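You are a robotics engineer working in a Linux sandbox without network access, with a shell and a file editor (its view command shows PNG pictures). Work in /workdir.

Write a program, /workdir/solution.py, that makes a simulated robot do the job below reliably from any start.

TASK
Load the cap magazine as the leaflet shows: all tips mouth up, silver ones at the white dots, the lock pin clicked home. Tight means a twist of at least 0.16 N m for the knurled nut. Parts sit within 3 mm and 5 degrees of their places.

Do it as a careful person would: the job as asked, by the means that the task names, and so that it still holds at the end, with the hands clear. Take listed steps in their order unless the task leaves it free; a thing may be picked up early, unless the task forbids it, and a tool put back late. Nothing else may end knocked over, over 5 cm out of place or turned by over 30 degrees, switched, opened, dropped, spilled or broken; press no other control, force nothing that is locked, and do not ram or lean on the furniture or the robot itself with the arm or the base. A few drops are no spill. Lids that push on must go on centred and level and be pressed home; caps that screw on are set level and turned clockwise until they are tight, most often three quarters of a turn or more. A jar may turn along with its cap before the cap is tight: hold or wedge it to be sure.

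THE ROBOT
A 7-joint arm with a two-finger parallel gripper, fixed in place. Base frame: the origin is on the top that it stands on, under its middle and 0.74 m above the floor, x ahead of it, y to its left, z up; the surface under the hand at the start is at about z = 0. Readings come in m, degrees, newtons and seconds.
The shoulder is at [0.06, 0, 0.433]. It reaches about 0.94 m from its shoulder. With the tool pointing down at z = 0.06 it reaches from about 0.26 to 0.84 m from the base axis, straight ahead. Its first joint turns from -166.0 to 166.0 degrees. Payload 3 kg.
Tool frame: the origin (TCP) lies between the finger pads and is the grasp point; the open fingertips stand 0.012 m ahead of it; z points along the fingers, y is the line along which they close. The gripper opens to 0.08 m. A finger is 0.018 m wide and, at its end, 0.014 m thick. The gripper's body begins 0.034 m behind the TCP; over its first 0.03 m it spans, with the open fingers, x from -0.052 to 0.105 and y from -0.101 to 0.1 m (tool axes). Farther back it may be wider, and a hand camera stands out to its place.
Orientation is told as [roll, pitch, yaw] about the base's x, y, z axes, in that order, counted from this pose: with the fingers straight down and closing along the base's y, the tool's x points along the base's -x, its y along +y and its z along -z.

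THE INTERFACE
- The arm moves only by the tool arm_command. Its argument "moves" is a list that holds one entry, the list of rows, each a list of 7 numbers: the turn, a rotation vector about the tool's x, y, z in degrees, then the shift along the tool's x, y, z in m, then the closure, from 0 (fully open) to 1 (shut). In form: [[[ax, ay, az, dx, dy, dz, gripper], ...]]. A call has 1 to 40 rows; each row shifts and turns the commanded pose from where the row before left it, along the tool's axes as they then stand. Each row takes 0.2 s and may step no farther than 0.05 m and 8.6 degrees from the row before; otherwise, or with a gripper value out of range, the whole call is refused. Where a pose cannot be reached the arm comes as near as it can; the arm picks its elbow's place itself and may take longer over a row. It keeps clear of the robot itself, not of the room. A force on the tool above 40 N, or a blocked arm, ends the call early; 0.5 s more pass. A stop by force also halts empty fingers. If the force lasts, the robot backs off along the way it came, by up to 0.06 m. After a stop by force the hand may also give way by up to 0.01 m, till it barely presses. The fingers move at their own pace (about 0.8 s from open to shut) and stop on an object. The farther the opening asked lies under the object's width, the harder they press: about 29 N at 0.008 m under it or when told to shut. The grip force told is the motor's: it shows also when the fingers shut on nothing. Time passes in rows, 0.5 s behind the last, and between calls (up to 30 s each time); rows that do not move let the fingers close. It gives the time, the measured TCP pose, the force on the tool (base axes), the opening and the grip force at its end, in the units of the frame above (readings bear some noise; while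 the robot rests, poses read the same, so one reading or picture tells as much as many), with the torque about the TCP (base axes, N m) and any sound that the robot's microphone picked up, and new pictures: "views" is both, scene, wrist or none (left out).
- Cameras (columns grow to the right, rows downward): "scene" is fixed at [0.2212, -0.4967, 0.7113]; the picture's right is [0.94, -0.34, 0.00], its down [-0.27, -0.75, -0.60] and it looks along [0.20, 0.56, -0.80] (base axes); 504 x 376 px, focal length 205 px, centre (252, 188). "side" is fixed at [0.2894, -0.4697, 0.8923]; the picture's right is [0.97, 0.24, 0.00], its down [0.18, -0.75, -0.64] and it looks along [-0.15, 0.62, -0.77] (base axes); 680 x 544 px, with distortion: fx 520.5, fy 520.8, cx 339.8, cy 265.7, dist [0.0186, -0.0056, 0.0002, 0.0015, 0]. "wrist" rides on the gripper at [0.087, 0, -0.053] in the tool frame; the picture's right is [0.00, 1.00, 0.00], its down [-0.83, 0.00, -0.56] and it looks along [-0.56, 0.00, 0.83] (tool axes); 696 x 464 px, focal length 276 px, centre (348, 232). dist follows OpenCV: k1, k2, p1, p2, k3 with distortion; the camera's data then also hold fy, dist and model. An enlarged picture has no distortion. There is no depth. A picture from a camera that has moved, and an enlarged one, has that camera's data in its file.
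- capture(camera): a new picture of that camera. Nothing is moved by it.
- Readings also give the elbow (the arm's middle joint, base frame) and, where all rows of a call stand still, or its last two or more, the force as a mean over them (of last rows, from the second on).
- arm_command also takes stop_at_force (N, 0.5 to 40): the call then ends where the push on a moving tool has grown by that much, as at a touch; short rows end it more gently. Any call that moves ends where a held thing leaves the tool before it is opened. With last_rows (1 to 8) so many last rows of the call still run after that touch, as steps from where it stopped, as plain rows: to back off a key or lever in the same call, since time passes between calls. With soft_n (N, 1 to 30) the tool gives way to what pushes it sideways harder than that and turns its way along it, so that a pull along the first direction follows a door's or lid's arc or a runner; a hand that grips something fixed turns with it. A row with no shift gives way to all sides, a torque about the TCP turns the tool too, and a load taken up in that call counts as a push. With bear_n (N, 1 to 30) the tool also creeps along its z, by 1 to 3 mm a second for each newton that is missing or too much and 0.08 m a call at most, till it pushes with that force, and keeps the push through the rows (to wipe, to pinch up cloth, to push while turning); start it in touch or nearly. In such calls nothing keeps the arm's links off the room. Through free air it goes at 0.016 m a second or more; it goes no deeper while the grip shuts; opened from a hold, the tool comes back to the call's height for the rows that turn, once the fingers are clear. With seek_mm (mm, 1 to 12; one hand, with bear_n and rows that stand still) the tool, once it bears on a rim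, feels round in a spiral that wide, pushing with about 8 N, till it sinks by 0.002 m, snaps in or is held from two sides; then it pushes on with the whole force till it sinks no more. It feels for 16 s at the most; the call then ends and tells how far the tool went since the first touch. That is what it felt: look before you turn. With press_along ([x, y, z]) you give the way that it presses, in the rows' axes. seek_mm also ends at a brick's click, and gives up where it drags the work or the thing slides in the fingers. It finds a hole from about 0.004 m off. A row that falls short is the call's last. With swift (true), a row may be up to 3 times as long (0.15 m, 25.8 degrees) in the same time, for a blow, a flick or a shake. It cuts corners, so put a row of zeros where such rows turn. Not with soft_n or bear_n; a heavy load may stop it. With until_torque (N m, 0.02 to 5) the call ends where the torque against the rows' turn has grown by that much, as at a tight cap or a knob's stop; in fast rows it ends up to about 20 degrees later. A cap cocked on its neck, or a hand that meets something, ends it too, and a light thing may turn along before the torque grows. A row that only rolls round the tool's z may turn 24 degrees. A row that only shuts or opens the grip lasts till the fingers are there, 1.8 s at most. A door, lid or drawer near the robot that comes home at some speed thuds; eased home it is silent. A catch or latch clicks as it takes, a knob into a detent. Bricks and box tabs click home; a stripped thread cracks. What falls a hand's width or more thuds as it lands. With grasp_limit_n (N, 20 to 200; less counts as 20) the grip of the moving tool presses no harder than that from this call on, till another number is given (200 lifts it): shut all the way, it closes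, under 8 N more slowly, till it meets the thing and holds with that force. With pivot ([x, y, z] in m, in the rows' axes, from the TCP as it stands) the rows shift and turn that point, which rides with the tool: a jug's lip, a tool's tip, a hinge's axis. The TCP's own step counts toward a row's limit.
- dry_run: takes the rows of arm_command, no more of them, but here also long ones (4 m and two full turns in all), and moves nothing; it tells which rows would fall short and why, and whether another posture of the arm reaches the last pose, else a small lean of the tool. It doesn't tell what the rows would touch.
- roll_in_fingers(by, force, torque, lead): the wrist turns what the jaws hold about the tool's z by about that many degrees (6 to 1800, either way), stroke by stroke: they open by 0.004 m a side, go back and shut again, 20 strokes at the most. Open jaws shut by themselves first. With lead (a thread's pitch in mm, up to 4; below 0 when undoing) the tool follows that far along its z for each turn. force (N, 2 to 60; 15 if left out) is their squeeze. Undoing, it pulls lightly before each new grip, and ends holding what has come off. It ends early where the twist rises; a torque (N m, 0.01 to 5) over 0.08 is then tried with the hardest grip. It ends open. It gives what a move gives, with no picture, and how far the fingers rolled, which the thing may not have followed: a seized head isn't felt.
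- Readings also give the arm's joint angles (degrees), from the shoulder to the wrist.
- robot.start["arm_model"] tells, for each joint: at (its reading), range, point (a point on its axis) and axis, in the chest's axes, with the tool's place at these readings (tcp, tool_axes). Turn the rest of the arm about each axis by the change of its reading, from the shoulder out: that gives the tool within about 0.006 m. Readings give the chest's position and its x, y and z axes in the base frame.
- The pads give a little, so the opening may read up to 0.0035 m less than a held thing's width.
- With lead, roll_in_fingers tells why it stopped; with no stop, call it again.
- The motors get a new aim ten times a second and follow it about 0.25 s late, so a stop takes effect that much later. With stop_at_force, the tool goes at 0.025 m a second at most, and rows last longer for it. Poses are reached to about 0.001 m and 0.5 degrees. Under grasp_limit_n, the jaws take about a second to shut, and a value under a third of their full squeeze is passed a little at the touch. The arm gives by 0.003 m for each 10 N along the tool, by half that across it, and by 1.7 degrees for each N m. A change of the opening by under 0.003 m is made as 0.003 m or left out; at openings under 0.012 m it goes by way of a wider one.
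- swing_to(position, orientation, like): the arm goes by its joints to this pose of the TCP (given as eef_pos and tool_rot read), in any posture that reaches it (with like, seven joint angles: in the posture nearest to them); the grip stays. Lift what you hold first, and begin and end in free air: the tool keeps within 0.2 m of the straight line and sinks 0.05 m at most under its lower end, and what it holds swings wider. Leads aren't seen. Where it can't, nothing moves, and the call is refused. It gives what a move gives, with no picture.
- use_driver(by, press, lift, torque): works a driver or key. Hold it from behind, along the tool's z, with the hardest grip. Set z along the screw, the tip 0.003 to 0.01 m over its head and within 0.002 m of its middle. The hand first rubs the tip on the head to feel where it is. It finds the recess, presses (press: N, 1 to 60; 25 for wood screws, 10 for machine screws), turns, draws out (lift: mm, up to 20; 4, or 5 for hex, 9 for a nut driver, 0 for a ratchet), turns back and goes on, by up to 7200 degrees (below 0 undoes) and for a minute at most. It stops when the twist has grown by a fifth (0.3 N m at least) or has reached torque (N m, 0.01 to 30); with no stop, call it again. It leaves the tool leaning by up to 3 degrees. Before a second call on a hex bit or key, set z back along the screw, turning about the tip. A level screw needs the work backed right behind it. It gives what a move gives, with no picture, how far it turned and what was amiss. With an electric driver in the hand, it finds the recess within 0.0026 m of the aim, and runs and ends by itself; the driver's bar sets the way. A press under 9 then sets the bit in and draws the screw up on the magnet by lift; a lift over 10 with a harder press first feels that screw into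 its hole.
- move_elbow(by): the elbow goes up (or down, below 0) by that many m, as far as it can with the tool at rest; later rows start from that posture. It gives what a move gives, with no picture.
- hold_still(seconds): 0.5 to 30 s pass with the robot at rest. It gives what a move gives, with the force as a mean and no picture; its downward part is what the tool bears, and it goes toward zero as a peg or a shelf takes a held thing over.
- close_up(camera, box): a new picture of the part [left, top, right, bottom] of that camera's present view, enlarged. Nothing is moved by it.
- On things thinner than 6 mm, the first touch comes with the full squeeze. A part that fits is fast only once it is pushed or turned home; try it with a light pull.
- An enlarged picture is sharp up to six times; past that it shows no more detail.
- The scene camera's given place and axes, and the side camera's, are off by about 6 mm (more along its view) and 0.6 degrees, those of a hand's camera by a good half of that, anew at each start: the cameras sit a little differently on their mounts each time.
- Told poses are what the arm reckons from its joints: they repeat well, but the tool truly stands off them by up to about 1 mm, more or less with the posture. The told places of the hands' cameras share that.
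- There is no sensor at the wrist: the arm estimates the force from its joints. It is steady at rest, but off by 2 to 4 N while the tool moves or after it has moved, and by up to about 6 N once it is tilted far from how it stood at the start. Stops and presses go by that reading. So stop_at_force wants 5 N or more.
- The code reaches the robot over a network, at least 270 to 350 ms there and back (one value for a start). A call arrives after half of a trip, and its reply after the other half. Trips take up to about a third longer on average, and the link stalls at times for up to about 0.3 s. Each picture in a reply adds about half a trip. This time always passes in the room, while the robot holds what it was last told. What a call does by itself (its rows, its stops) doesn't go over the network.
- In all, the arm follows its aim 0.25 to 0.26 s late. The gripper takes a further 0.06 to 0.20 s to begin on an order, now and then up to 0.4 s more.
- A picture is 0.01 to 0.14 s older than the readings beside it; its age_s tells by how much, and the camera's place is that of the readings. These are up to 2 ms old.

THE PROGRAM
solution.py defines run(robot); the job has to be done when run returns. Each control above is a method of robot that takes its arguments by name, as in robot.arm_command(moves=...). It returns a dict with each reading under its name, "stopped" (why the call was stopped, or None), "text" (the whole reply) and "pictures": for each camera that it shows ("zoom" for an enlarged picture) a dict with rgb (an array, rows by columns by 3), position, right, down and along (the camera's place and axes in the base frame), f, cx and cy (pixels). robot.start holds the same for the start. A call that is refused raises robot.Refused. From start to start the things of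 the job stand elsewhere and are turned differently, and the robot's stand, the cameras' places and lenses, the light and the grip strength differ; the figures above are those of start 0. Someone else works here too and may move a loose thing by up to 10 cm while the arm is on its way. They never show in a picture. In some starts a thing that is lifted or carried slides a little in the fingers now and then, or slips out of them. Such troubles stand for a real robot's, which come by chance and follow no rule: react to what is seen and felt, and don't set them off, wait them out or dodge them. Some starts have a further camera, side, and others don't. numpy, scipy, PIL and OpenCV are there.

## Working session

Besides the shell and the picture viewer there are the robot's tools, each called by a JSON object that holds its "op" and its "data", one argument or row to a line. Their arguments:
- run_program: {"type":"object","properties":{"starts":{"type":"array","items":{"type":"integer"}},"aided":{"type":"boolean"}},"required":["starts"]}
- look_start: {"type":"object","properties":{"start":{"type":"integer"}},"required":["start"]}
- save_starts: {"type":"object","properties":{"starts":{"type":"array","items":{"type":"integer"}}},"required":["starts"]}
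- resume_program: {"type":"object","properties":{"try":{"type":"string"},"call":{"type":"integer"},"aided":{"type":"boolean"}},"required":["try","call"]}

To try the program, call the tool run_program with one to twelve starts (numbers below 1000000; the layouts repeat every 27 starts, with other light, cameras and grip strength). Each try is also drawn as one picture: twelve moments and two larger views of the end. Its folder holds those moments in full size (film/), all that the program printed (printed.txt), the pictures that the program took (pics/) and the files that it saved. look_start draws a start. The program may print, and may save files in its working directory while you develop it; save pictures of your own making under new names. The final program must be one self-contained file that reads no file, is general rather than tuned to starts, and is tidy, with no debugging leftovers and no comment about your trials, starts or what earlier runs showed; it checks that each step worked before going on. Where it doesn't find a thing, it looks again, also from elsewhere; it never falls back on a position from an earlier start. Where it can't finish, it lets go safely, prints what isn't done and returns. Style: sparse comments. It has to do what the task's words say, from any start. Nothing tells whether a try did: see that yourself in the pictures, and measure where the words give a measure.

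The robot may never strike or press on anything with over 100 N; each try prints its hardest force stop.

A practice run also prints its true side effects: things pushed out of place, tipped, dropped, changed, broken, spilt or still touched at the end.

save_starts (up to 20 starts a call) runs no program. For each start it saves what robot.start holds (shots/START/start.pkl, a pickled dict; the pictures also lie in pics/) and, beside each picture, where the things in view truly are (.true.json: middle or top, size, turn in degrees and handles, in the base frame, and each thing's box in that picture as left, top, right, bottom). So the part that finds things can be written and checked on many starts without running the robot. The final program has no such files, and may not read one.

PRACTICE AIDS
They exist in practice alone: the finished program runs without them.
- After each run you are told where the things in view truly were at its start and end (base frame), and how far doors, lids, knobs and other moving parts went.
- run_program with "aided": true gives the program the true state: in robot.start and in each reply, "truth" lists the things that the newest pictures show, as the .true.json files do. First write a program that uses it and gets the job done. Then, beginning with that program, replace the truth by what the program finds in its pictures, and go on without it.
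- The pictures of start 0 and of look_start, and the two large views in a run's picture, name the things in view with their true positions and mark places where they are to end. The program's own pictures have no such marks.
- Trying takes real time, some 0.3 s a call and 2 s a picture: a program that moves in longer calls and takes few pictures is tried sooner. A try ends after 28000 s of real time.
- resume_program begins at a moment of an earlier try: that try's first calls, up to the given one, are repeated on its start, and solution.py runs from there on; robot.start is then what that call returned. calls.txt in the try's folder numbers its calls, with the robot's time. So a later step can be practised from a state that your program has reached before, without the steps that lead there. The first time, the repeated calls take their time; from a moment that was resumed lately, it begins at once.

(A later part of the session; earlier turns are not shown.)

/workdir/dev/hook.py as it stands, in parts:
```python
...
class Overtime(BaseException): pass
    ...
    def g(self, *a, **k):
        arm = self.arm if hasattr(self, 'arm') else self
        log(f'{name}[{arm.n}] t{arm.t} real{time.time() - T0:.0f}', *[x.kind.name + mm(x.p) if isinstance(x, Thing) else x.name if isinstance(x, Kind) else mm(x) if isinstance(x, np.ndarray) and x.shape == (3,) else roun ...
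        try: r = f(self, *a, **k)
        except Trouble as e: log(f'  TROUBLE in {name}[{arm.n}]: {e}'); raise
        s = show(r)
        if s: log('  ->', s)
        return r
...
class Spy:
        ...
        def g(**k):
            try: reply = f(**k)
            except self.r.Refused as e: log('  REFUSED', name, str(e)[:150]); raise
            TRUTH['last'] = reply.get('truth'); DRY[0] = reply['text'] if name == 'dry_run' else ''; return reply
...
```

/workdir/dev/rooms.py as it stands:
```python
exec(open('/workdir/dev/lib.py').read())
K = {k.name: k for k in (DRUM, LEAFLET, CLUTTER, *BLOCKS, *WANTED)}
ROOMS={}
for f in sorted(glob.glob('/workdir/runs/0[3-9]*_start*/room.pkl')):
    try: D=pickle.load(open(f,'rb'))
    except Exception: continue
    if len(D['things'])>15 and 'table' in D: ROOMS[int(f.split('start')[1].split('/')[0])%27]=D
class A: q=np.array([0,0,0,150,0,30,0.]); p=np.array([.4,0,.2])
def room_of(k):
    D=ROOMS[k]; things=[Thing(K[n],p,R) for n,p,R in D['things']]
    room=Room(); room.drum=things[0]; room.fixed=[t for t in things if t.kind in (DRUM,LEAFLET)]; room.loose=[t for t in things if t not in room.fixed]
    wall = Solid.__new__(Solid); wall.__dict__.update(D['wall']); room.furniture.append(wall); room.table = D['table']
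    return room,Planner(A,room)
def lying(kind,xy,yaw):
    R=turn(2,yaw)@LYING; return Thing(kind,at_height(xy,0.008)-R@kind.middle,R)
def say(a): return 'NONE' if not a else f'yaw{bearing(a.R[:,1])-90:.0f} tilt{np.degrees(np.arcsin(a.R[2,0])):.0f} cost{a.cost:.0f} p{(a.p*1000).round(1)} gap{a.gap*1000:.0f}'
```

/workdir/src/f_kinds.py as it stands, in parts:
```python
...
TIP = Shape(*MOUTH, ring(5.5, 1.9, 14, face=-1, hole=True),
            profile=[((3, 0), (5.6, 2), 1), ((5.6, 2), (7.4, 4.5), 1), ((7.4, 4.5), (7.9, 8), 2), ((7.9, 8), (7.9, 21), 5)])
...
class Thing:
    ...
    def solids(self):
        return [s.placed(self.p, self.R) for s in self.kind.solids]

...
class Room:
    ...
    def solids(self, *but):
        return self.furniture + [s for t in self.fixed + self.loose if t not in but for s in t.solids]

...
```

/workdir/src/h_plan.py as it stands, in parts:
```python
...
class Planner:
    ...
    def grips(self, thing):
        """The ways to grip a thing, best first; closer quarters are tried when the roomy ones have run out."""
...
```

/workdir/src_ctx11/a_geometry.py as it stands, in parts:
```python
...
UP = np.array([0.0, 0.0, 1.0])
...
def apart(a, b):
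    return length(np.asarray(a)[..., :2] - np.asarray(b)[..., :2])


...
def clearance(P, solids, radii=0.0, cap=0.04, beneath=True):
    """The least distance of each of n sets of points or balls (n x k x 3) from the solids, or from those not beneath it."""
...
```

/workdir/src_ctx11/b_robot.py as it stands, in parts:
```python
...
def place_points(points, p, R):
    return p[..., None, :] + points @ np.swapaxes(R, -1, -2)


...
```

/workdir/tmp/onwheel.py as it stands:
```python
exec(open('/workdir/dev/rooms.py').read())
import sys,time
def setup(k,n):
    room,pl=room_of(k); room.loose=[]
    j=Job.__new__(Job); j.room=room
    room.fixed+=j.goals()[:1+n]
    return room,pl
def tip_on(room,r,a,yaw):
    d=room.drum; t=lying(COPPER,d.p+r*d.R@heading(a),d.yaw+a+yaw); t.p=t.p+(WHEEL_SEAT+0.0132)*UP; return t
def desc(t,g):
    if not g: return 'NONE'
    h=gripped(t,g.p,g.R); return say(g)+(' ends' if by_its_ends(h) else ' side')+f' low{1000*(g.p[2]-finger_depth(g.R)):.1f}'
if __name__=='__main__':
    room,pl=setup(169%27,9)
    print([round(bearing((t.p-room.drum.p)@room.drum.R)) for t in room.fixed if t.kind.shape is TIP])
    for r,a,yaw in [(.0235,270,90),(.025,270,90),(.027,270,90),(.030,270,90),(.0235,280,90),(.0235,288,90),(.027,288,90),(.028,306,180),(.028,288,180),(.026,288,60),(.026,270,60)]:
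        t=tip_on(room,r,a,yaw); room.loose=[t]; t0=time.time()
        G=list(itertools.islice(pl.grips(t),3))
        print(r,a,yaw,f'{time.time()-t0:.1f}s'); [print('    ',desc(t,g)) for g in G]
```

```bash
cd /workdir && grep -v "^  fit\|^scan\|^identify\|swing split\|^seated\|^drift\|^locate\|NOTHING q\|yaw0.0 q" runs/072_start170/log.txt | head -50 | cut -c1-170
```

```text
take_stock[1] t1034.7 real1
inspect[3] t1037.2 real2
  -> [-0.5, -0.4, 1.5] q0.75
  -> NOT SEEN q0.54
  -> NOT SEEN q0.54
survey[16] real8
  -> long block
  -> nut
  -> copper tip
  -> cover
  -> square block
  -> pin block
  -> pin
  missing ['copper tip'] loose 7 offset [ 0.08  0.9   1.81  0.2  -0.09  0.12] at [86.8, 0.0, -53.4]
study[66] t1110.7 real36 nut [395.7, 515.8, 11.0] 0.025
  -> nut [395.8, 515.2, 0.0] axis [ 0. -0.  1.] q [0.6  0.51 0.66 0.68 0.77 0.72 0.81 0.87 0.42 0.38 0.42 0.41 0.58 0.49 0.64 0.66 0.37 0.4  0.37 0.42 0.72 0.71]
study[76] t1127.9 real44 copper tip [138.5, 622.0, 13.0] 0.025
  -> copper tip [138.7, 622.1, 0.0] axis [-0. -0.  1.] q [0.68 0.67 0.63 0.81 0.42 0.58 0.59 0.26 0.63 0.67 0.45 0.78 0.33 0.3  0.58 0.23 0.66 0.93 0.79 0.76 0.93 0.94]
study[85] t1144.2 real51 cover [232.0, 13.5, 4.0] 0.025
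  -> cover [231.5, 13.3, 0.0] axis [ 0. -0.  1.] q [0.99 0.99 0.35 0.37 0.94 0.99 0.98 0.99 0.94 0.99 0.98 0.99 0.95 0.99 0.98 0.99 0.94 0.99 0.98 0.99 0.99 0.99]
study[94] t1160.9 real58 pin [414.8, 128.2, 8.0] 0.025
  -> pin [409.0, 120.4, 8.0] axis [0.59 0.81 0.  ] q [0.39 0.38 0.42 0.5  0.28 0.22 0.28 0.43 0.58 0.67 0.7  0.59 0.2  0.08 0.28 0.23 0.42 0.44 0.42 0.48 0.71 0.74]
search[104] t1177.5 real65 copper tip
tip_on_wheel[106] t1185.7 real67 wheel[275.7, 200.3, 26.0]
  -> [-0.1, 0.1, 1.5] q0.75
  -> copper tip [251.2, 186.6, 47.2] axis [-0.82  0.58  0.  ]
install[108] t1185.7 real69 copper tip[237.5, 172.8, 26.0]
unload_beside[108] t1185.7 real69 copper tip[261.8, 179.1, 47.2]
take[108] t1185.7 real77 copper tip[261.8, 179.1, 47.2] 
grasp[108] t1185.7 real77 copper tip[261.8, 179.1, 47.2] 
  come[109] to [241.9, 192.5, 53.5] yaw-208 tilt0 cost122 way [0.0, 0.0, 35.0] q [  54.   23.  -20.  152. -129.  -10.   13.]
  posture is [  35.6   28.4   -3.2  150.2 -130.9   -2.2   12.3]
  hold[125] copper tip moved [0.0, -0.3, 0.6] turned [-0.   0.1 -0. ] now [11.1, -0.3, 6.9] q0.72/0.39 gap 14.6
set_down[125] t1220.3 real87 copper tip[237.5, 172.8, 26.0]
  hold[127] copper tip moved [0.1, -0.1, -0.0] turned [ 0.   0.2 -0. ] now [11.2, -0.4, 6.8] q0.65/0.65 gap 14.6
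  come[127] to [494.4, -214.9, 14.9] yaw-40 tilt-0 cost20 way [0.0, 0.0, 35.0] q [-28.  33.   1. 136.  -3.  11.  16.]
  REFUSED swing_to it found no way there; nothing moved
  hold[134] copper tip moved [0.1, 0.1, 0.7] turned [ 0.  -3.7 -0. ] now [11.3, -0.3, 7.5] q0.77/0.40 gap 14.6
let_go[142] t1261.0 real119 
  TROUBLE in install[145]: the copper tip needs another grip
install[145] t1265.2 real120 copper tip[237.5, 172.8, 26.0]
take[145] t1265.2 real121 copper tip[138.7, 622.1, 0.0] 
grasp[145] t1265.2 real121 copper tip[138.7, 622.1, 0.0] 
  come[146] to [138.7, 622.1, 27.1] yaw70 tilt0 cost18 way [0.0, 0.0, 35.0] q [ 83.  45.   0. 106.  -0.  29.  13.]
  hold[166] copper tip moved [-0.2, -0.2, 0.6] turned [-0.   0.8  0. ] now [-0.2, -0.2, 14.4] q0.76/0.76 gap 14.8
  come[166] to [237.7, 172.4, 54.6] yaw-210 tilt-1 cost60 way [0.0, 0.0, 35.0] q [  48.   20.  -17.  154. -137.   -9.   19.]
  REFUSED swing_to it found no way there; nothing moved
  -> [-0.5, 0.1, 0.3] q0.69
  posture is [  29.3   26.2   -0.5  153.2 -133.5   -1.1   12.3]
  hold[175] copper tip moved [-0.2, -0.0, 0.3] turned [0.  0.7 0. ] now [-0.4, -0.3, 14.7] q0.85/0.84 gap 14.8
```

```bash
cd /workdir && cat > tmp/ow3.py <<'E'
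exec(open('/workdir/tmp/onwheel.py').read().split("if __name__")[0])
rng=np.random.default_rng(int(sys.argv[1])); n=0
ring_=np.array([(0.008*np.cos(a),0.008*np.sin(a),z) for a in np.radians(np.arange(0,360,20)) for z in np.linspace(0.005,0.0228,6)]+[(0,0,0)])
t0=time.time()
while time.time()-t0<400:
    k=int(rng.choice([7,8,10,15,17])); seated=9; room,pl=setup(k,seated)
    r,a,yaw=rng.uniform(.022,.04),rng.uniform(0,360),rng.uniform(0,360)
    t=tip_on(room,r,a,yaw)
    c=clearance(place_points(ring_,t.p,t.R)[None]+0.003*UP,room.solids())[0]
    if c<-0.0002 or c>0.001: continue
    room.loose=[t]; g=next(pl.grips(t),None); s=f'r{r*1000:.0f} yaw{yaw%180:.0f} '+(f' cost{g.cost:.0f}' if g else 'NONE')
    if not g or g.cost>300:
        fixed=room.fixed
        for o in sorted([x for x in fixed if x.kind.shape is TIP and apart(x.p,t.middle)<0.04],key=lambda x:apart(x.p,t.middle)):
            room.fixed=fixed; go=next(pl.grips(o),None)
            room.fixed=[x for x in fixed if x is not o]; g=next(pl.grips(t),None) if go else None; s+=f' || out {go and round(go.cost)} then {g and round(g.cost)}'
    print(s,flush=True)
E
(python3 tmp/ow3.py 0 > tmp/a0.txt 2>&1 & python3 tmp/ow3.py 1 > tmp/a1.txt 2>&1; wait); cat tmp/a0.txt tmp/a1.txt | wc -l;  cat tmp/a0.txt tmp/a1.txt | grep "||"
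```

```text
35
r34 yaw140 NONE || out 105 then 186 || out None then None || out 66 then 437
r28 yaw116  cost403 || out None then None || out 71 then 298 || out 57 then 179
r26 yaw30  cost325 || out 257 then 153 || out 74 then 63 || out 52 then 291
r31 yaw43  cost496 || out None then None || out 79 then 129 || out 55 then 366
r28 yaw131  cost429 || out None then None || out 136 then 94 || out 55 then 221
r28 yaw141  cost468 || out None then None || out 58 then 228 || out 22 then 348
r24 yaw78  cost344 || out 240 then 294 || out 157 then 344 || out 54 then 161
r30 yaw70  cost366 || out 127 then 115 || out 56 then 147
r33 yaw38  cost315 || out 143 then 113 || out 43 then 182 || out 54 then 315
r29 yaw69  cost407 || out None then None || out 80 then 303 || out 54 then 161
r26 yaw26  cost302 || out 157 then 83 || out 58 then 302 || out 65 then 97
r29 yaw59  cost435 || out None then None || out 78 then 271 || out 60 then 178
r26 yaw113  cost381 || out None then None || out 141 then 306 || out 56 then 179
r28 yaw170 NONE || out 136 then 396 || out 52 then 114 || out 57 then 149
r24 yaw94  cost307 || out 233 then 298 || out 147 then 232 || out 57 then 236 || out 54 then 307
r27 yaw110  cost355 || out 250 then 129 || out 148 then 355 || out 57 then 257
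r27 yaw117  cost366 || out 261 then 107 || out 141 then 130 || out 56 then 284
r25 yaw71  cost348 || out None then None || out 142 then 348 || out 61 then 255
```

```bash
cd /workdir && cat src/*.py > solution.py && python3 -c "import ast;ast.parse(open('solution.py').read());print('ok')" && python3 dev/unused.py; wc solution.py; ls; ls dev
```

```text
ok
unused def run
2072 lines; longest 143
  2071  12967 105856 solution.py
dev
pics
runs
shots
solution.py
src
src_ctx10
src_ctx11
src_ctx8
src_ctx9
start0
tmp
x.sh
base.py
check.py
chk.py
common.py
drop.py
e1.py
e10.py
e11.py
e12.py
e13.py
e2.py
e3.py
e4.py
e5.py
e6.py
e7.py
e8.py
e9.py
end.py
f.sh
fit.py
forceun.py
hook.py
kin.py
layouts.pkl
leaf.py
lib.py
mklay.py
mkr.py
plan.py
r.py
roomonly.py
rooms.py
s1.py
s2.py
seen.py
short.py
sum.py
t1.py
t2.py
unused.py
vshort.py
wh.py
```

```bash
cd /workdir && cat src/i_job.py
```

```text
# ---------------------------------------------------------------- the job

STATIONS = [(-0.33, -0.06), (0, -0.06), (0.3, -0.06), (0.3, -0.25), (0, -0.27), (-0.33, -0.25), (-0.3, 0.15), (0.3, 0.15),
            (0, 0.1), (-0.55, -0.05), (0.55, -0.05)]
UNDER_THE_STAND = [(0.13, -0.09), (0.13, 0), (0.13, 0.09), (0.13, 0.18), (0.05, -0.13), (0.05, 0.2)]


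class Job:
    def __init__(self, robot):
        self.arm, self.room = Arm(robot), Room()
        self.sight, self.planner = Sight(self.arm, self.room), Planner(self.arm, self.room)
        self.rng = np.random.default_rng(0)
        self.mishaps = Trouble, ValueError, cv2.error, robot.Refused
        self.held, self.worked_at, self.nut_tight, self.pin_home = None, self.arm.p, False, False
        self.reseatings, self.nudged, self.dropped = 0, [], None

    def travel(self, posture, *more):
        points = [HAND, finger_points(self.arm.gap)] + [s.corners for s in (self.held.solids if self.held else ())]
        for q in route(self.arm.q, posture, np.vstack(points), self.room.solids() + list(more), self.rng):
            if not self.arm.swing(q):
                reason = self.arm.stopped or 'out of reach'
                raise (OutOfReach if 'out of reach' in reason else Trouble)(f'the arm was stopped on its way ({reason})')

    def stand_at(self, p, R, costs, *more):
        for spot in approaches(self.room.solids() + list(more), self.arm.q, p, R, costs, self.arm.gap, margin=0.02):
            self.travel(spot.posture, *more)
            return self.arm.rest()
        raise OutOfReach('no place to look from')

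    def look_round(self):
        """Finds the drum, the wall and the leaflet."""
        arm, room, sight = self.arm, self.room, self.sight
        room.furniture, room.fixed, room.loose = [*STAND, TABLE], [], []
        arm.closure = 1.0
        arm.move(at_height(arm.p, max(arm.p[2], 0.42)), step=0.04)
        unseen = slab(2, 2, 0, 0.3)
        for direction, radius in ((20, 0.3), (-30, 0.3), (65, 0.3), (0, 0.36), (-75, 0.3), (110, 0.3)):
            R = attitude(direction, 15)
            eye = at_height(SHOULDER, 0.6) + radius * heading(direction)
            self.travel(best_posture(eye - R @ CAMERA_AT, R, room.solids() + [unseen], arm.q)[0], unseen)
            arm.rest()
            picture = sight.picture()
            room.drum = sight.find_drum(picture)
            if room.drum:
                break
        else:
            raise Trouble('the drum was not found')
        room.fixed.append(room.drum)
        wall = sight.find_wall(picture)
        self.stand_at(*viewpoints(room.drum.p + 0.08 * room.drum.R[:, 1], 0.58, room.drum.yaw + 90), unseen, wall)
        picture, first = sight.picture(), picture
        room.furniture.append(sight.find_wall(picture))
        room.table = cv2.convexHull(picture.ground(picture.table.astype(float), 0.0)[:, :2].astype(np.float32))
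        score, leaflet = max(sight.find_leaflet(first), sight.find_leaflet(picture), key=lambda f: f[0])
        if score > 0.25:
            room.fixed.append(leaflet)

    def calibrate(self):
        """Finds how the camera sits on the hand, and the drum's exact place, from views all round it."""
        arm, drum = self.arm, self.room.drum
        views = [(self.sight.picture(drum.middle, 0.11), arm.p, arm.R)]
        offsets = np.arange(-40, 41, 10)
        outward = bearing(drum.p - SHOULDER)
        for yaw, height, tilt in ((0, 0.2, 15), (0, 0.125, 0), (80, 0.125, 0), (-140, 0.125, 0), (-70, 0.125, 0), (-70, 0.2, 15)):
            try:
                self.stand_at(np.tile(at_height(drum.p, height), (len(offsets), 1)), attitude(outward + yaw + offsets, tilt), abs(offsets) / 2)
            except Trouble:
                continue
            views.append((self.sight.picture(drum.middle, 0.11), arm.p, arm.R))
        if self.sight.calibrate(views) < 4:
            raise Trouble('the drum could not be measured')

    def survey(self):
        """Finds the loose things anew."""
        room, drum = self.room, self.room.drum
        for k, place in enumerate(STATIONS):
            target = drum.p + drum.R[:, :2] @ place
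            if apart(target, SHOULDER) < 0.9:
                self.stand_at(*viewpoints(target, 0.47, drum.yaw + 90))
                self.sight.scan()
            if k == 2 and self.dropped is WHEEL and WHEEL in room.missing():
                self.shed_wheel()
            if k >= 2 and not room.missing():
                break

    def shed_wheel(self):
        """A wheel that slips may catch on a fingertip; lowering it onto a free part of the table levers it off."""
        arm, R, self.dropped = self.arm, attitude(np.arange(0, 360, 20)), None
        for spot in self.planner.free_spots(WHEEL)[:1]:
            self.stand_at(np.tile(at_height(spot, 0.2), (len(R), 1)), R, np.zeros(len(R)))
            arm.feel(at_height(spot, 0.03), 10)
            arm.move(at_height(spot, 0.2))
            self.stand_at(*viewpoints(spot, 0.47, self.room.drum.yaw + 90))
            self.sight.scan()

    def inspect(self):
        """Finds what sits in the magazine."""
        room, sight = self.room, self.sight
        self.stand_at(*viewpoints(room.drum.middle, 0.22, room.drum.yaw + 90))
        wheel, cover = room.seated(WHEEL), room.seated(COVER)
        if wheel:
            sight.drift(cover or wheel)
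        if not cover:
            room.fixed = [t for t in room.fixed if t.kind.shape is not TIP]
        for goal in self.to_do():
            if goal.kind.shape is not TIP and goal.kind is not self.to_do()[0].kind:
                break
            seen = sight.seated(goal)
            if seen:
                (room.fixed if seen.kind is goal.kind else room.loose).append(seen)

    def study(self, kind, place, reach):
        """Looks at a place from three sides for a thing that may lie any way, and enters it; True if there is one."""
        p, R, costs = viewpoints(place, 0.24 + reach, bearing(self.arm.R[:, 1]) - 90)
        eyes = p + R @ CAMERA_AT
        costs = 0.3 * costs + 5000 * np.maximum(0.02 - view_room(eyes, place, self.room.solids()), 0)
        pictures = []
        with contextlib.suppress(OutOfReach):
            while len(pictures) < 3:
                self.stand_at(p, R, costs)
                pictures.append(self.sight.picture(place, kind.extent + reach + 0.01))
                costs = costs + 4 * np.maximum(36 - angle_between(eyes - place, pictures[-1].eye - place), 0)
        thing = self.sight.locate(pictures, kind, place, reach) if len(pictures) > 1 else None
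        if thing:
            self.sight.add(thing)
        return thing is not None

    def search(self, kind):
        """Looks where a glance from above may miss a thing: on, beside and under the other things."""
        room, drum, leaflet = self.room, self.room.drum, self.room.seated(LEAFLET)
        if kind.shape is TIP and kind in room.missing():
            self.stand_at(*viewpoints(drum.middle, 0.22, drum.yaw + 90))
            tip = self.sight.tip_on_wheel(room.seated(WHEEL))
            if tip:
                self.sight.add(tip)
        places = [(t.middle, 0.025 if t.kind is CLUTTER else 0.07) for t in room.all(CLUTTER, WHEEL, COVER, *BLOCKS)]
        places += [(drum.middle, 0.07)] + [(at_height(p, 0.012), 0.055) for p in (self.worked_at, *UNDER_THE_STAND)]
        places += [(drum.p + drum.R @ (x, y, 0.02), 0.055) for x in (-0.07, 0.07) for y in (-0.055, 0.055)]
        if leaflet:
            places += [(leaflet.p + leaflet.R @ (x, -0.02, 0.012), 0.06) for x in np.linspace(-0.2, 0.2, 5)]
        for place, reach in sorted(places, key=lambda spot: apart(spot[0], self.worked_at) + 2 * spot[1]):
            if kind in room.missing():
                self.study(kind, place, reach)
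        if kind in room.missing():
            room.unconfirmed.clear()

    def take_stock(self):
        """Finds everything anew; what has moved may have fallen, and gets a closer look."""
        room = self.room
        if self.holding():
            self.set_down()
        self.arm.set_gap(0)
        before = list(room.loose)
        self.inspect()
        room.loose = [t for t in room.loose if t not in before]
        self.survey()
        for block in before:
            if block.kind in BLOCKS and not room.all(block.kind):
                self.sight.add(block)
                self.stand_at(*viewpoints(block.middle, 0.35, room.drum.yaw + 90))
                self.sight.scan()
        moved = [t for t in room.all(*WANTED) if (room.misses_at(t.middle, 0.012) if t.in_a_hole else
                                                  not any(b.kind is t.kind and length(b.middle - t.middle) < 0.006 for b in before))]
        room.loose = [t for t in room.loose if t not in moved]
        doubted = [t for t in moved if not self.study(t.kind, t.middle, 0.025)]
        for goal in self.to_do()[:1]:
            self.search(goal.kind)
        for thing in doubted:
            if thing.kind in room.missing():
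                self.sight.add(thing)

    # ------------------------------------------------------------ handling

    def come_above(self, approach, look=None, thing=None):
        """Gives what look(thing) finds before the last stretch."""
        arm = self.arm
        way, self.worked_at = [(p, approach.R) for p in (approach.hover, approach.above, approach.p)], approach.p
        try:
            self.travel(approach.posture)
            if not arm.reaches(way):
                raise OutOfReach('the arm does not reach that pose')
        except OutOfReach:
            self.planner.refused.append((approach.p, approach.R))
            raise
        found = None
        if look:
            arm.rest()
            found = look(thing)
        if not arm.follow(way[:2], stop_at_force=10) and not arm.feel(approach.above, 10):
            arm.move(approach.hover)
            raise Trouble('the hand met something')
        return found

    def leave(self, approach):
        self.arm.follow([(at_height(self.arm.aim, approach.above[2]), self.arm.axes), (approach.hover, self.arm.axes)])

    def pinch(self, thing, grip, p, R):
        """Lowers the fingers round a thing and shuts them on it."""
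        arm, width = self.arm, grip_width(gripped(thing, grip.p, grip.R))
        drop = grip.above - grip.p - 0.006 * UP
        arm.settle(p + drop, R)
        if arm.feel(arm.aim - drop) or arm.p[2] < p[2] + 0.003:
            arm.set_gap(0)
            arm.rest()
            if width - 0.004 < arm.gap < width + 0.002:
                return
            arm.set_gap(grip.gap)
        self.planner.refused.append((grip.p, grip.R))
        raise Trouble(f'the {thing.kind.name} was not gripped well')

    def grasp(self, thing, grip):
        arm = self.arm
        arm.set_gap(grip.gap)
        hidden = view_room(np.array([grip.above, grip.hover]) + grip.R @ CAMERA_AT, thing.middle, STAND) < 0.008
        from_afar = self.come_above(grip, self.sight.confirm if hidden[0] else None, thing)
        try:
            seen = self.sight.confirm(thing) or from_afar or (thing if hidden.all() else None)
            if not seen:
                self.planner.refused.append((grip.p, grip.R))
                self.room.unconfirmed.append(thing.middle)
                self.room.loose.remove(thing)
                raise Trouble(f'the {thing.kind.name} is no longer where it was')
            twist = seen.R @ thing.R.T
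            p, R = seen.p + twist @ (grip.p - thing.p), twist @ grip.R
            thing.p, thing.R = seen.p, seen.R
            if length(p - grip.p) > 0.008 or rotation_between(R, grip.R) > 8:
                raise Again(f'the {thing.kind.name} has shifted')
            self.room.loose.remove(thing)
            self.pinch(thing, grip, p, R)
        except Trouble:
            self.leave(grip)
            raise

    def take(self, thing, grip):
        arm = self.arm
        self.grasp(thing, grip)
        self.held, start = gripped(thing, arm.p, arm.R), arm.p
        if not arm.move(arm.aim + 0.008 * UP, step=0.004, stop_at_force=15) and arm.p[2] < start[2] + 0.004 and self.holding():
            self.room.unconfirmed.append(thing.middle)
            self.let_go(grip)
            self.leave(grip)
            raise Trouble(f'what was taken for the {thing.kind.name} does not come loose')
        self.leave(grip)
        self.check_hold()

    def holding(self):
        self.arm.rest()
        if self.held and self.arm.gap < 0.4 * grip_width(self.held):
            self.held, self.dropped = None, self.held.kind
        return self.held is not None

    def check_hold(self):
        kind = self.held.kind
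        if not self.holding():
            raise Trouble(f'the {kind.name} slipped out of the fingers')
        seen = self.sight.hold(self.held) or self.held
        seen.slid = self.held.slid or length(seen.middle - self.held.middle) > 0.002
        self.held = seen

    def let_go(self, approach):
        self.arm.set_gap(self.arm.gap + 0.009)
        self.held = None
        self.arm.move(at_height(self.arm.aim, approach.above[2]))

    def line_up(self, goal, approach, height):
        """Brings what is held over its goal, the way it sits in the fingers now; gives the tool's place at the goal."""
        p, R, _ = self.planner.tool_for(self.held, goal, np.zeros(1) if goal.kind.period else np.arange(0, 360, 0.5))
        k = rotation_between(R, approach.R).argmin()
        if rotation_between(R[k], approach.R) > 8 or length(p[k] - approach.p) > 0.01:
            raise Again(f'the {goal.kind.name} has slid in the fingers')
        self.arm.settle(p[k] + height * UP, R[k])
        return self.arm.aim - height * UP

    def set_down(self, goal=None):
        """Puts what is held on a free part of the table; if it can't be turned to rest there, it is left to topple."""
        self.check_hold()
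        kind, least = self.held.kind, least_pitch(self.held)
        pitches = least, least + 8, angle_between(self.held.R[:, 2], -UP)
        aslant = [[(axes, -(kind.corners @ axes[2]).min())] for axes in turn(1, pitches)]
        for rests in (kind.rests, *aslant):
            thing, put = self.planner.parking(self.held, rests, goal if rests is kind.rests else None)
            if put:
                break
        else:
            raise Trouble(f'no place to put the {kind.name} down')
        self.come_above(put)
        try:
            self.check_hold()
            self.arm.feel(self.line_up(thing, put, 0.02))
            self.let_go(put)
        finally:
            self.leave(put)
        if rests is not kind.rests:
            raise Trouble(f'the {kind.name} has to be found again')
        self.room.loose.append(thing)

    def make_room(self, kind):
        """Clears the way to a part: another part is put elsewhere, a block is slid aside, once and only a little."""
        room, planner = self.room, self.planner
        for other, part in itertools.product(room.all(*WANTED) + room.all(*BLOCKS), room.all(kind)):
            if other.kind in self.nudged or not 0 < apart(part.p, other.p) < 0.16 or not planner.grip_without(part, [other]):
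                continue
            if other.kind in WANTED:
                for grip in itertools.islice(planner.grips(other), 1):
                    self.take(other, grip)
                    return self.set_down()
            else:
                for grip, shift in planner.nudges(other, part)[:1]:
                    self.grasp(other, grip)
                    self.nudged.append(other.kind)
                    room.loose.append(other.moved(shift, UPRIGHT))
                    self.arm.move(self.arm.aim + shift + 0.001 * UP, stop_at_force=15)
                    self.let_go(grip)
                    return self.leave(grip)

    def fish(self, kind):
        """Rolls a tip out from under the robot's stand, if one lies there, with the flat of the cover."""
        arm, planner = self.arm, self.planner
        tips = [t for t in self.room.all(kind) if STAND[0].distance(at_height(t.middle, 0.08)[None])[0] < 0.025]
        plans = ((tip, shift, cover, grip) for cover in self.room.all(COVER) for tip in tips for shift in planner.rolls(tip)
                 for grip in itertools.islice((g for g in planner.grips(cover) if g.R[2, 0] > 0.7), 8)
                 if planner.stroke(gripped(cover, grip.p, grip.R), tip, shift)[0])
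        for tip, shift, cover, grip in plans:
            self.take(cover, grip)
            for _ in range(8):
                way, gain = planner.stroke(self.held, tip, shift)
                if not way or length(shift) < 0.004:
                    break
                self.come_above(way)
                arm.move(way.p, step=0.004, stop_at_force=10)
                arm.move(arm.aim + 2 * gain, step=0.004, stop_at_force=10)
                gain = at_height(arm.p - way.p, 0) / 2
                self.leave(way)
                tip.p, shift = tip.p + gain, shift - gain
                self.check_hold()
            self.set_down()
            raise Unavailable(f'the {kind.name} has to be found again')

    def fetch(self, goal):
        """Takes a thing of the goal's kind and gives the approach to the goal."""
        planner = self.planner
        if not self.held:
            graspable = [(grip, t) for t in self.room.all(goal.kind) for grip in itertools.islice(planner.grips(t), 1)]
            if goal.kind.shape is TIP and all(grip.cost > 350 for grip, _ in graspable):
                self.fish(goal.kind)
            if not graspable:
                self.make_room(goal.kind)
                raise Unavailable(f'no {goal.kind.name} can be taken')
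            grip, thing = min(graspable, key=lambda g: g[0].cost + 100 * (g[1].R[2, 2] < 0.5) - 500 * self.room.on_drum(g[1]))
            self.take(thing, planner.transfer(thing, goal)[1] or planner.righting(thing) or grip)
        put = next(planner.puts(self.held, goal, self.arm.q), None) if serves(self.held) else None
        if not put:
            self.set_down(goal)
            raise Again(f'the {goal.kind.name} needs another grip')
        return put

    def sink(self, p, force, width, slack):
        """Lowers what is held to p, feeling round for the way in if it catches; True if it got within slack of p."""
        arm = self.arm
        arm.feel(p)
        ledge = np.inf
        while p[2] + slack < arm.p[2] < ledge - 0.002 and self.holding():
            ledge = arm.p[2]
            arm.seek(force, width)
            arm.feel(at_height(arm.aim, p[2]))
        if not self.holding():
            raise Trouble('a part slipped out of the fingers')
        return arm.p[2] < p[2] + slack and apart(arm.p, p) < 0.006

    # ------------------------------------------------------------ the steps

    def seat(self, goal, put):
        """The wheel or the cover onto the shaft, a tip into its pocket, or the nut onto the end of the stud."""
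        p = self.line_up(goal, put, put.above[2] - put.p[2] - 0.004)
        if not (self.sink(p + 0.006 * UP, 8, 3, 0.004) if goal.kind is NUT else self.sink(p, 10, 4, 0.003)):
            raise Again(f'the {goal.kind.name} does not go in')
        self.let_go(put)

    def straighten(self, wheel):
        """Turns the wheel to the middle of its play."""
        arm = self.arm
        for grip in itertools.islice(self.planner.grips(wheel), 1):
            arm.set_gap(grip.gap)
            drift = self.come_above(grip, self.sight.drift, wheel)
            try:
                self.pinch(wheel, grip, grip.p + drift, grip.R)
                back, axle = self.room.drum.R @ wheel.R.T, wheel.p + drift
                arm.move(axle + back @ (arm.aim - axle), back @ arm.axes)
                self.let_go(grip)
                self.sight.drift(wheel)
            finally:
                self.leave(grip)

    def check_wheel(self, upcoming):
        """Makes sure that the pockets are filled so far, that no tip leans and that the wheel stands straight."""
        room = self.room
        self.inspect()
        if self.to_do()[0].kind is not upcoming:
            raise Trouble('a pocket is not filled as it should be')
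        wheel, tips = room.seated(WHEEL), [t for t in room.fixed if t.kind.shape is TIP]
        offsets = np.array([min((t.p - goal.p for goal in self.goals()), key=length) for t in tips])
        tip, offset = max(zip(tips, offsets - np.median([*offsets, 0 * UP], 0)), key=lambda pair: length(pair[1]))
        if length(offset) > 0.0009 and self.reseatings < 6:
            self.reseatings += 1
            lean = swivel(UP, 0.011 * UP + offset)
            room.fixed.remove(tip)
            room.loose.append(Thing(tip.kind, tip.p + MOUTH_AT * (UP - lean[:, 2]), lean))
            raise Again('a tip leans in its pocket')
        for _ in range(3):
            if abs(wrap(room.drum.yaw - wheel.yaw)) > 2.5:
                self.straighten(wheel)

    def tighten(self):
        """Rolls the nut down the stud until it is seen to sink no more, on its seat, and holds against a twist."""
        arm, room, nut = self.arm, self.room, self.room.seated(NUT)
        R = attitude(np.arange(0, 360, 10))
        p = np.tile(nut.p + 0.0195 * UP, (len(R), 1))
        grip = next(approaches(room.solids(nut), arm.q, p, R, self.planner.dislike(p, R) + np.zeros(len(R)), 0.044, 0.03), None)
        if not grip:
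            raise Trouble('the nut is out of reach')
        arm.set_gap(grip.gap)
        drift = self.come_above(grip, self.sight.drift, room.seated(COVER))
        try:
            jammed, before = False, np.inf
            for _ in range(14):
                height = self.sight.nut_height(nut.p + drift)
                if height is None:
                    room.fixed.remove(nut)
                    raise Trouble('the nut is not on the stud')
                level, p = swivel(arm.axes[:, 2], -UP) @ arm.axes, grip.p + drift + max(height, 0) * UP
                arm.move(at_height(p, arm.aim[2]), level)
                if not arm.feel(p):
                    raise Trouble('the fingers met something beside the nut')
                arm.settle(p, level)
                if height < 0.0015 and before - height < 0.0007 and arm.holds_twist():
                    self.nut_tight = True
                    return
                jammed, before = arm.roll(-240 if jammed and height > 0.003 else 600), height
                arm.set_gap(grip.gap)
                arm.rest()
            raise Trouble('the nut does not get tight')
        finally:
            arm.set_gap(grip.gap)
            self.leave(grip)

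    def push_pin(self, goal, put):
        arm, cover = self.arm, self.room.seated(COVER)
        p, arm.clicked = self.line_up(goal, put, 0.026), False
        astray = POST_AT * (cover.R - self.room.drum.R)[:, 0]
        if length(astray) > 0.001:
            arm.move(arm.aim + astray)
            if arm.feel(p + astray + 0.0165 * UP):
                arm.move(p + 0.0165 * UP, step=0.002)
        if not self.sink(p + 0.008 * UP, 12, 3, 0.003):
            raise Trouble('the pin does not go into the post')
        arm.move(at_height(arm.aim, p[2] - 0.006), step=0.002, stop_at_force=20)
        arm.move(at_height(arm.aim, arm.p[2] + 0.001))
        self.let_go(put)

    def press_pin(self):
        """Presses on the pin's head, since the fingers that hold it may come to rest on the cover before it is home."""
        arm, room, pin = self.arm, self.room, self.room.seated(PIN)
        yaw, tilt = combinations(np.arange(0, 360, 20), (0, 20, -20, 40, -40))
        R = attitude(yaw, tilt)
        p = pin.p + np.outer(PIN_TOP + finger_depth(R), UP)
        press = next(approaches(room.solids(pin), arm.q, p, R, self.planner.dislike(p, R) + abs(tilt), 0, 0.015), None)
        if not press:
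            raise Trouble('the pin is out of reach')
        arm.set_gap(0)
        self.come_above(press)
        for force in (18, 30):
            self.pin_home = not arm.move(press.p - 0.012 * UP, step=0.0015, stop_at_force=force) and arm.clicked
            arm.move(press.above)
            if self.pin_home:
                break
        self.leave(press)
        if not self.pin_home:
            raise Trouble('the pin has not clicked home')

    def unload_beside(self, stray):
        """Takes out the nearest of the seated tips that keep the fingers from a part on the wheel."""
        room = self.room
        tips = [t for t in room.fixed if t.kind.shape is TIP and apart(t.p, stray.middle) < 0.04]
        for tip in sorted(tips, key=lambda t: apart(t.p, stray.middle)):
            for grip in itertools.islice(self.planner.grips(tip), 1):
                room.fixed.remove(tip)
                room.loose.append(tip)
                self.take(tip, grip)
                self.set_down()
                raise Again(f'the {stray.kind.name} lies between the seated tips')

    def prepare(self, kind):
        """What has to be so before a part of this kind is fetched."""
        for stray in [t for t in self.room.all(*WANTED) if self.room.on_drum(t)]:
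            grip = next(self.planner.grips(stray), None)
            if not grip or grip.cost > 330:
                self.unload_beside(stray)
            if grip and stray.kind is not kind:
                self.take(stray, grip)
                self.set_down()
        if kind in (COPPER, COVER) and not self.room.seated(kind):
            self.check_wheel(kind)
        if kind is PIN and not self.nut_tight:
            self.tighten()

    def install(self, goal):
        room, kind = self.room, goal.kind
        if self.held and self.held.kind is not kind:
            self.set_down()
        if not self.held:
            self.prepare(kind)
        put = self.fetch(goal)
        drift = self.come_above(put, self.sight.drift, room.seated(COVER) or room.seated(WHEEL) or room.drum)
        goal = self.to_do()[0]
        try:
            self.check_hold()
            if not serves(self.held):
                raise Again(f'the {kind.name} has slid in the fingers')
            (self.push_pin if kind is PIN else self.seat)(goal.moved(drift, UPRIGHT), put)
            seen = self.sight.seated(goal.moved(drift, UPRIGHT))
        finally:
            self.leave(put)
        if not seen or seen.kind is not kind:
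            raise Trouble(f'the {kind.name} is not seen in its place')
        room.fixed.append(Thing(kind, goal.p, seen.R))

    def goals(self):
        drum = self.room.drum
        wheel, cover, nut, pin = (Thing(kind, np.array(p), UPRIGHT).moved(drum.p, drum.R) for kind, p in (
            (WHEEL, (0, 0, WHEEL_SEAT)), (COVER, (0, 0, COVER_SEAT)), (NUT, (0, 0, NUT_SEAT)), (PIN, (POST_AT, 0, PIN_SEAT))))
        pockets = [(SILVER, a) for a in DOTTED] + [(COPPER, a) for a in POCKETS if a not in DOTTED]
        turned = (self.room.seated(WHEEL) or wheel).R
        tips = [Thing(kind, wheel.p + POCKET_RING * turned @ heading(a), UPRIGHT) for kind, a in pockets]
        return [wheel, *tips, cover, nut, pin]

    def to_do(self):
        return [g for g in self.goals() if not any(t.kind is g.kind and length(t.p - g.p) < 0.012 for t in self.room.fixed)]

    def work(self):
        setbacks, begun, lost = [], False, False
        while not self.pin_home:
            try:
                if not begun:
                    self.look_round()
                    self.calibrate()
                    self.survey()
                    begun = True
                elif lost:
                    self.take_stock()
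                    lost = False
                elif self.to_do():
                    self.install(self.to_do()[0])
                else:
                    self.press_pin()
            except self.mishaps as trouble:
                setbacks += [len(self.to_do()) if begun else None] * (4 if isinstance(trouble, Unavailable) else 1)
                at_this_step = setbacks.count(setbacks[-1])
                if at_this_step > 24:
                    raise Trouble(trouble)
                print(f'Trying again: {trouble}.')
                lost = begun and (lost or at_this_step % 6 == 0 or not isinstance(trouble, Again))

    def withdraw(self):
        """Leaves the hand empty and clear of the things."""
        arm = self.arm
        if self.holding():
            try:
                self.set_down()
            except self.mishaps:
                if self.held:
                    arm.feel(at_height(arm.aim, 0.01))
                    arm.set_gap(arm.gap + 0.009)
        arm.move(arm.aim + 0.08 * UP, stop_at_force=15)


def run(robot):
    job = Job(robot)
    try:
        job.work()
    except Trouble as trouble:
        left = [goal.kind.name for goal in job.to_do()] if job.room.drum else ['everything']
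        left += ['tightening the nut'] * (not job.nut_tight) + ['pressing the pin home']
        print(f'Stopped: {trouble}. Not done: {", ".join(left)}.')
    job.withdraw()
```

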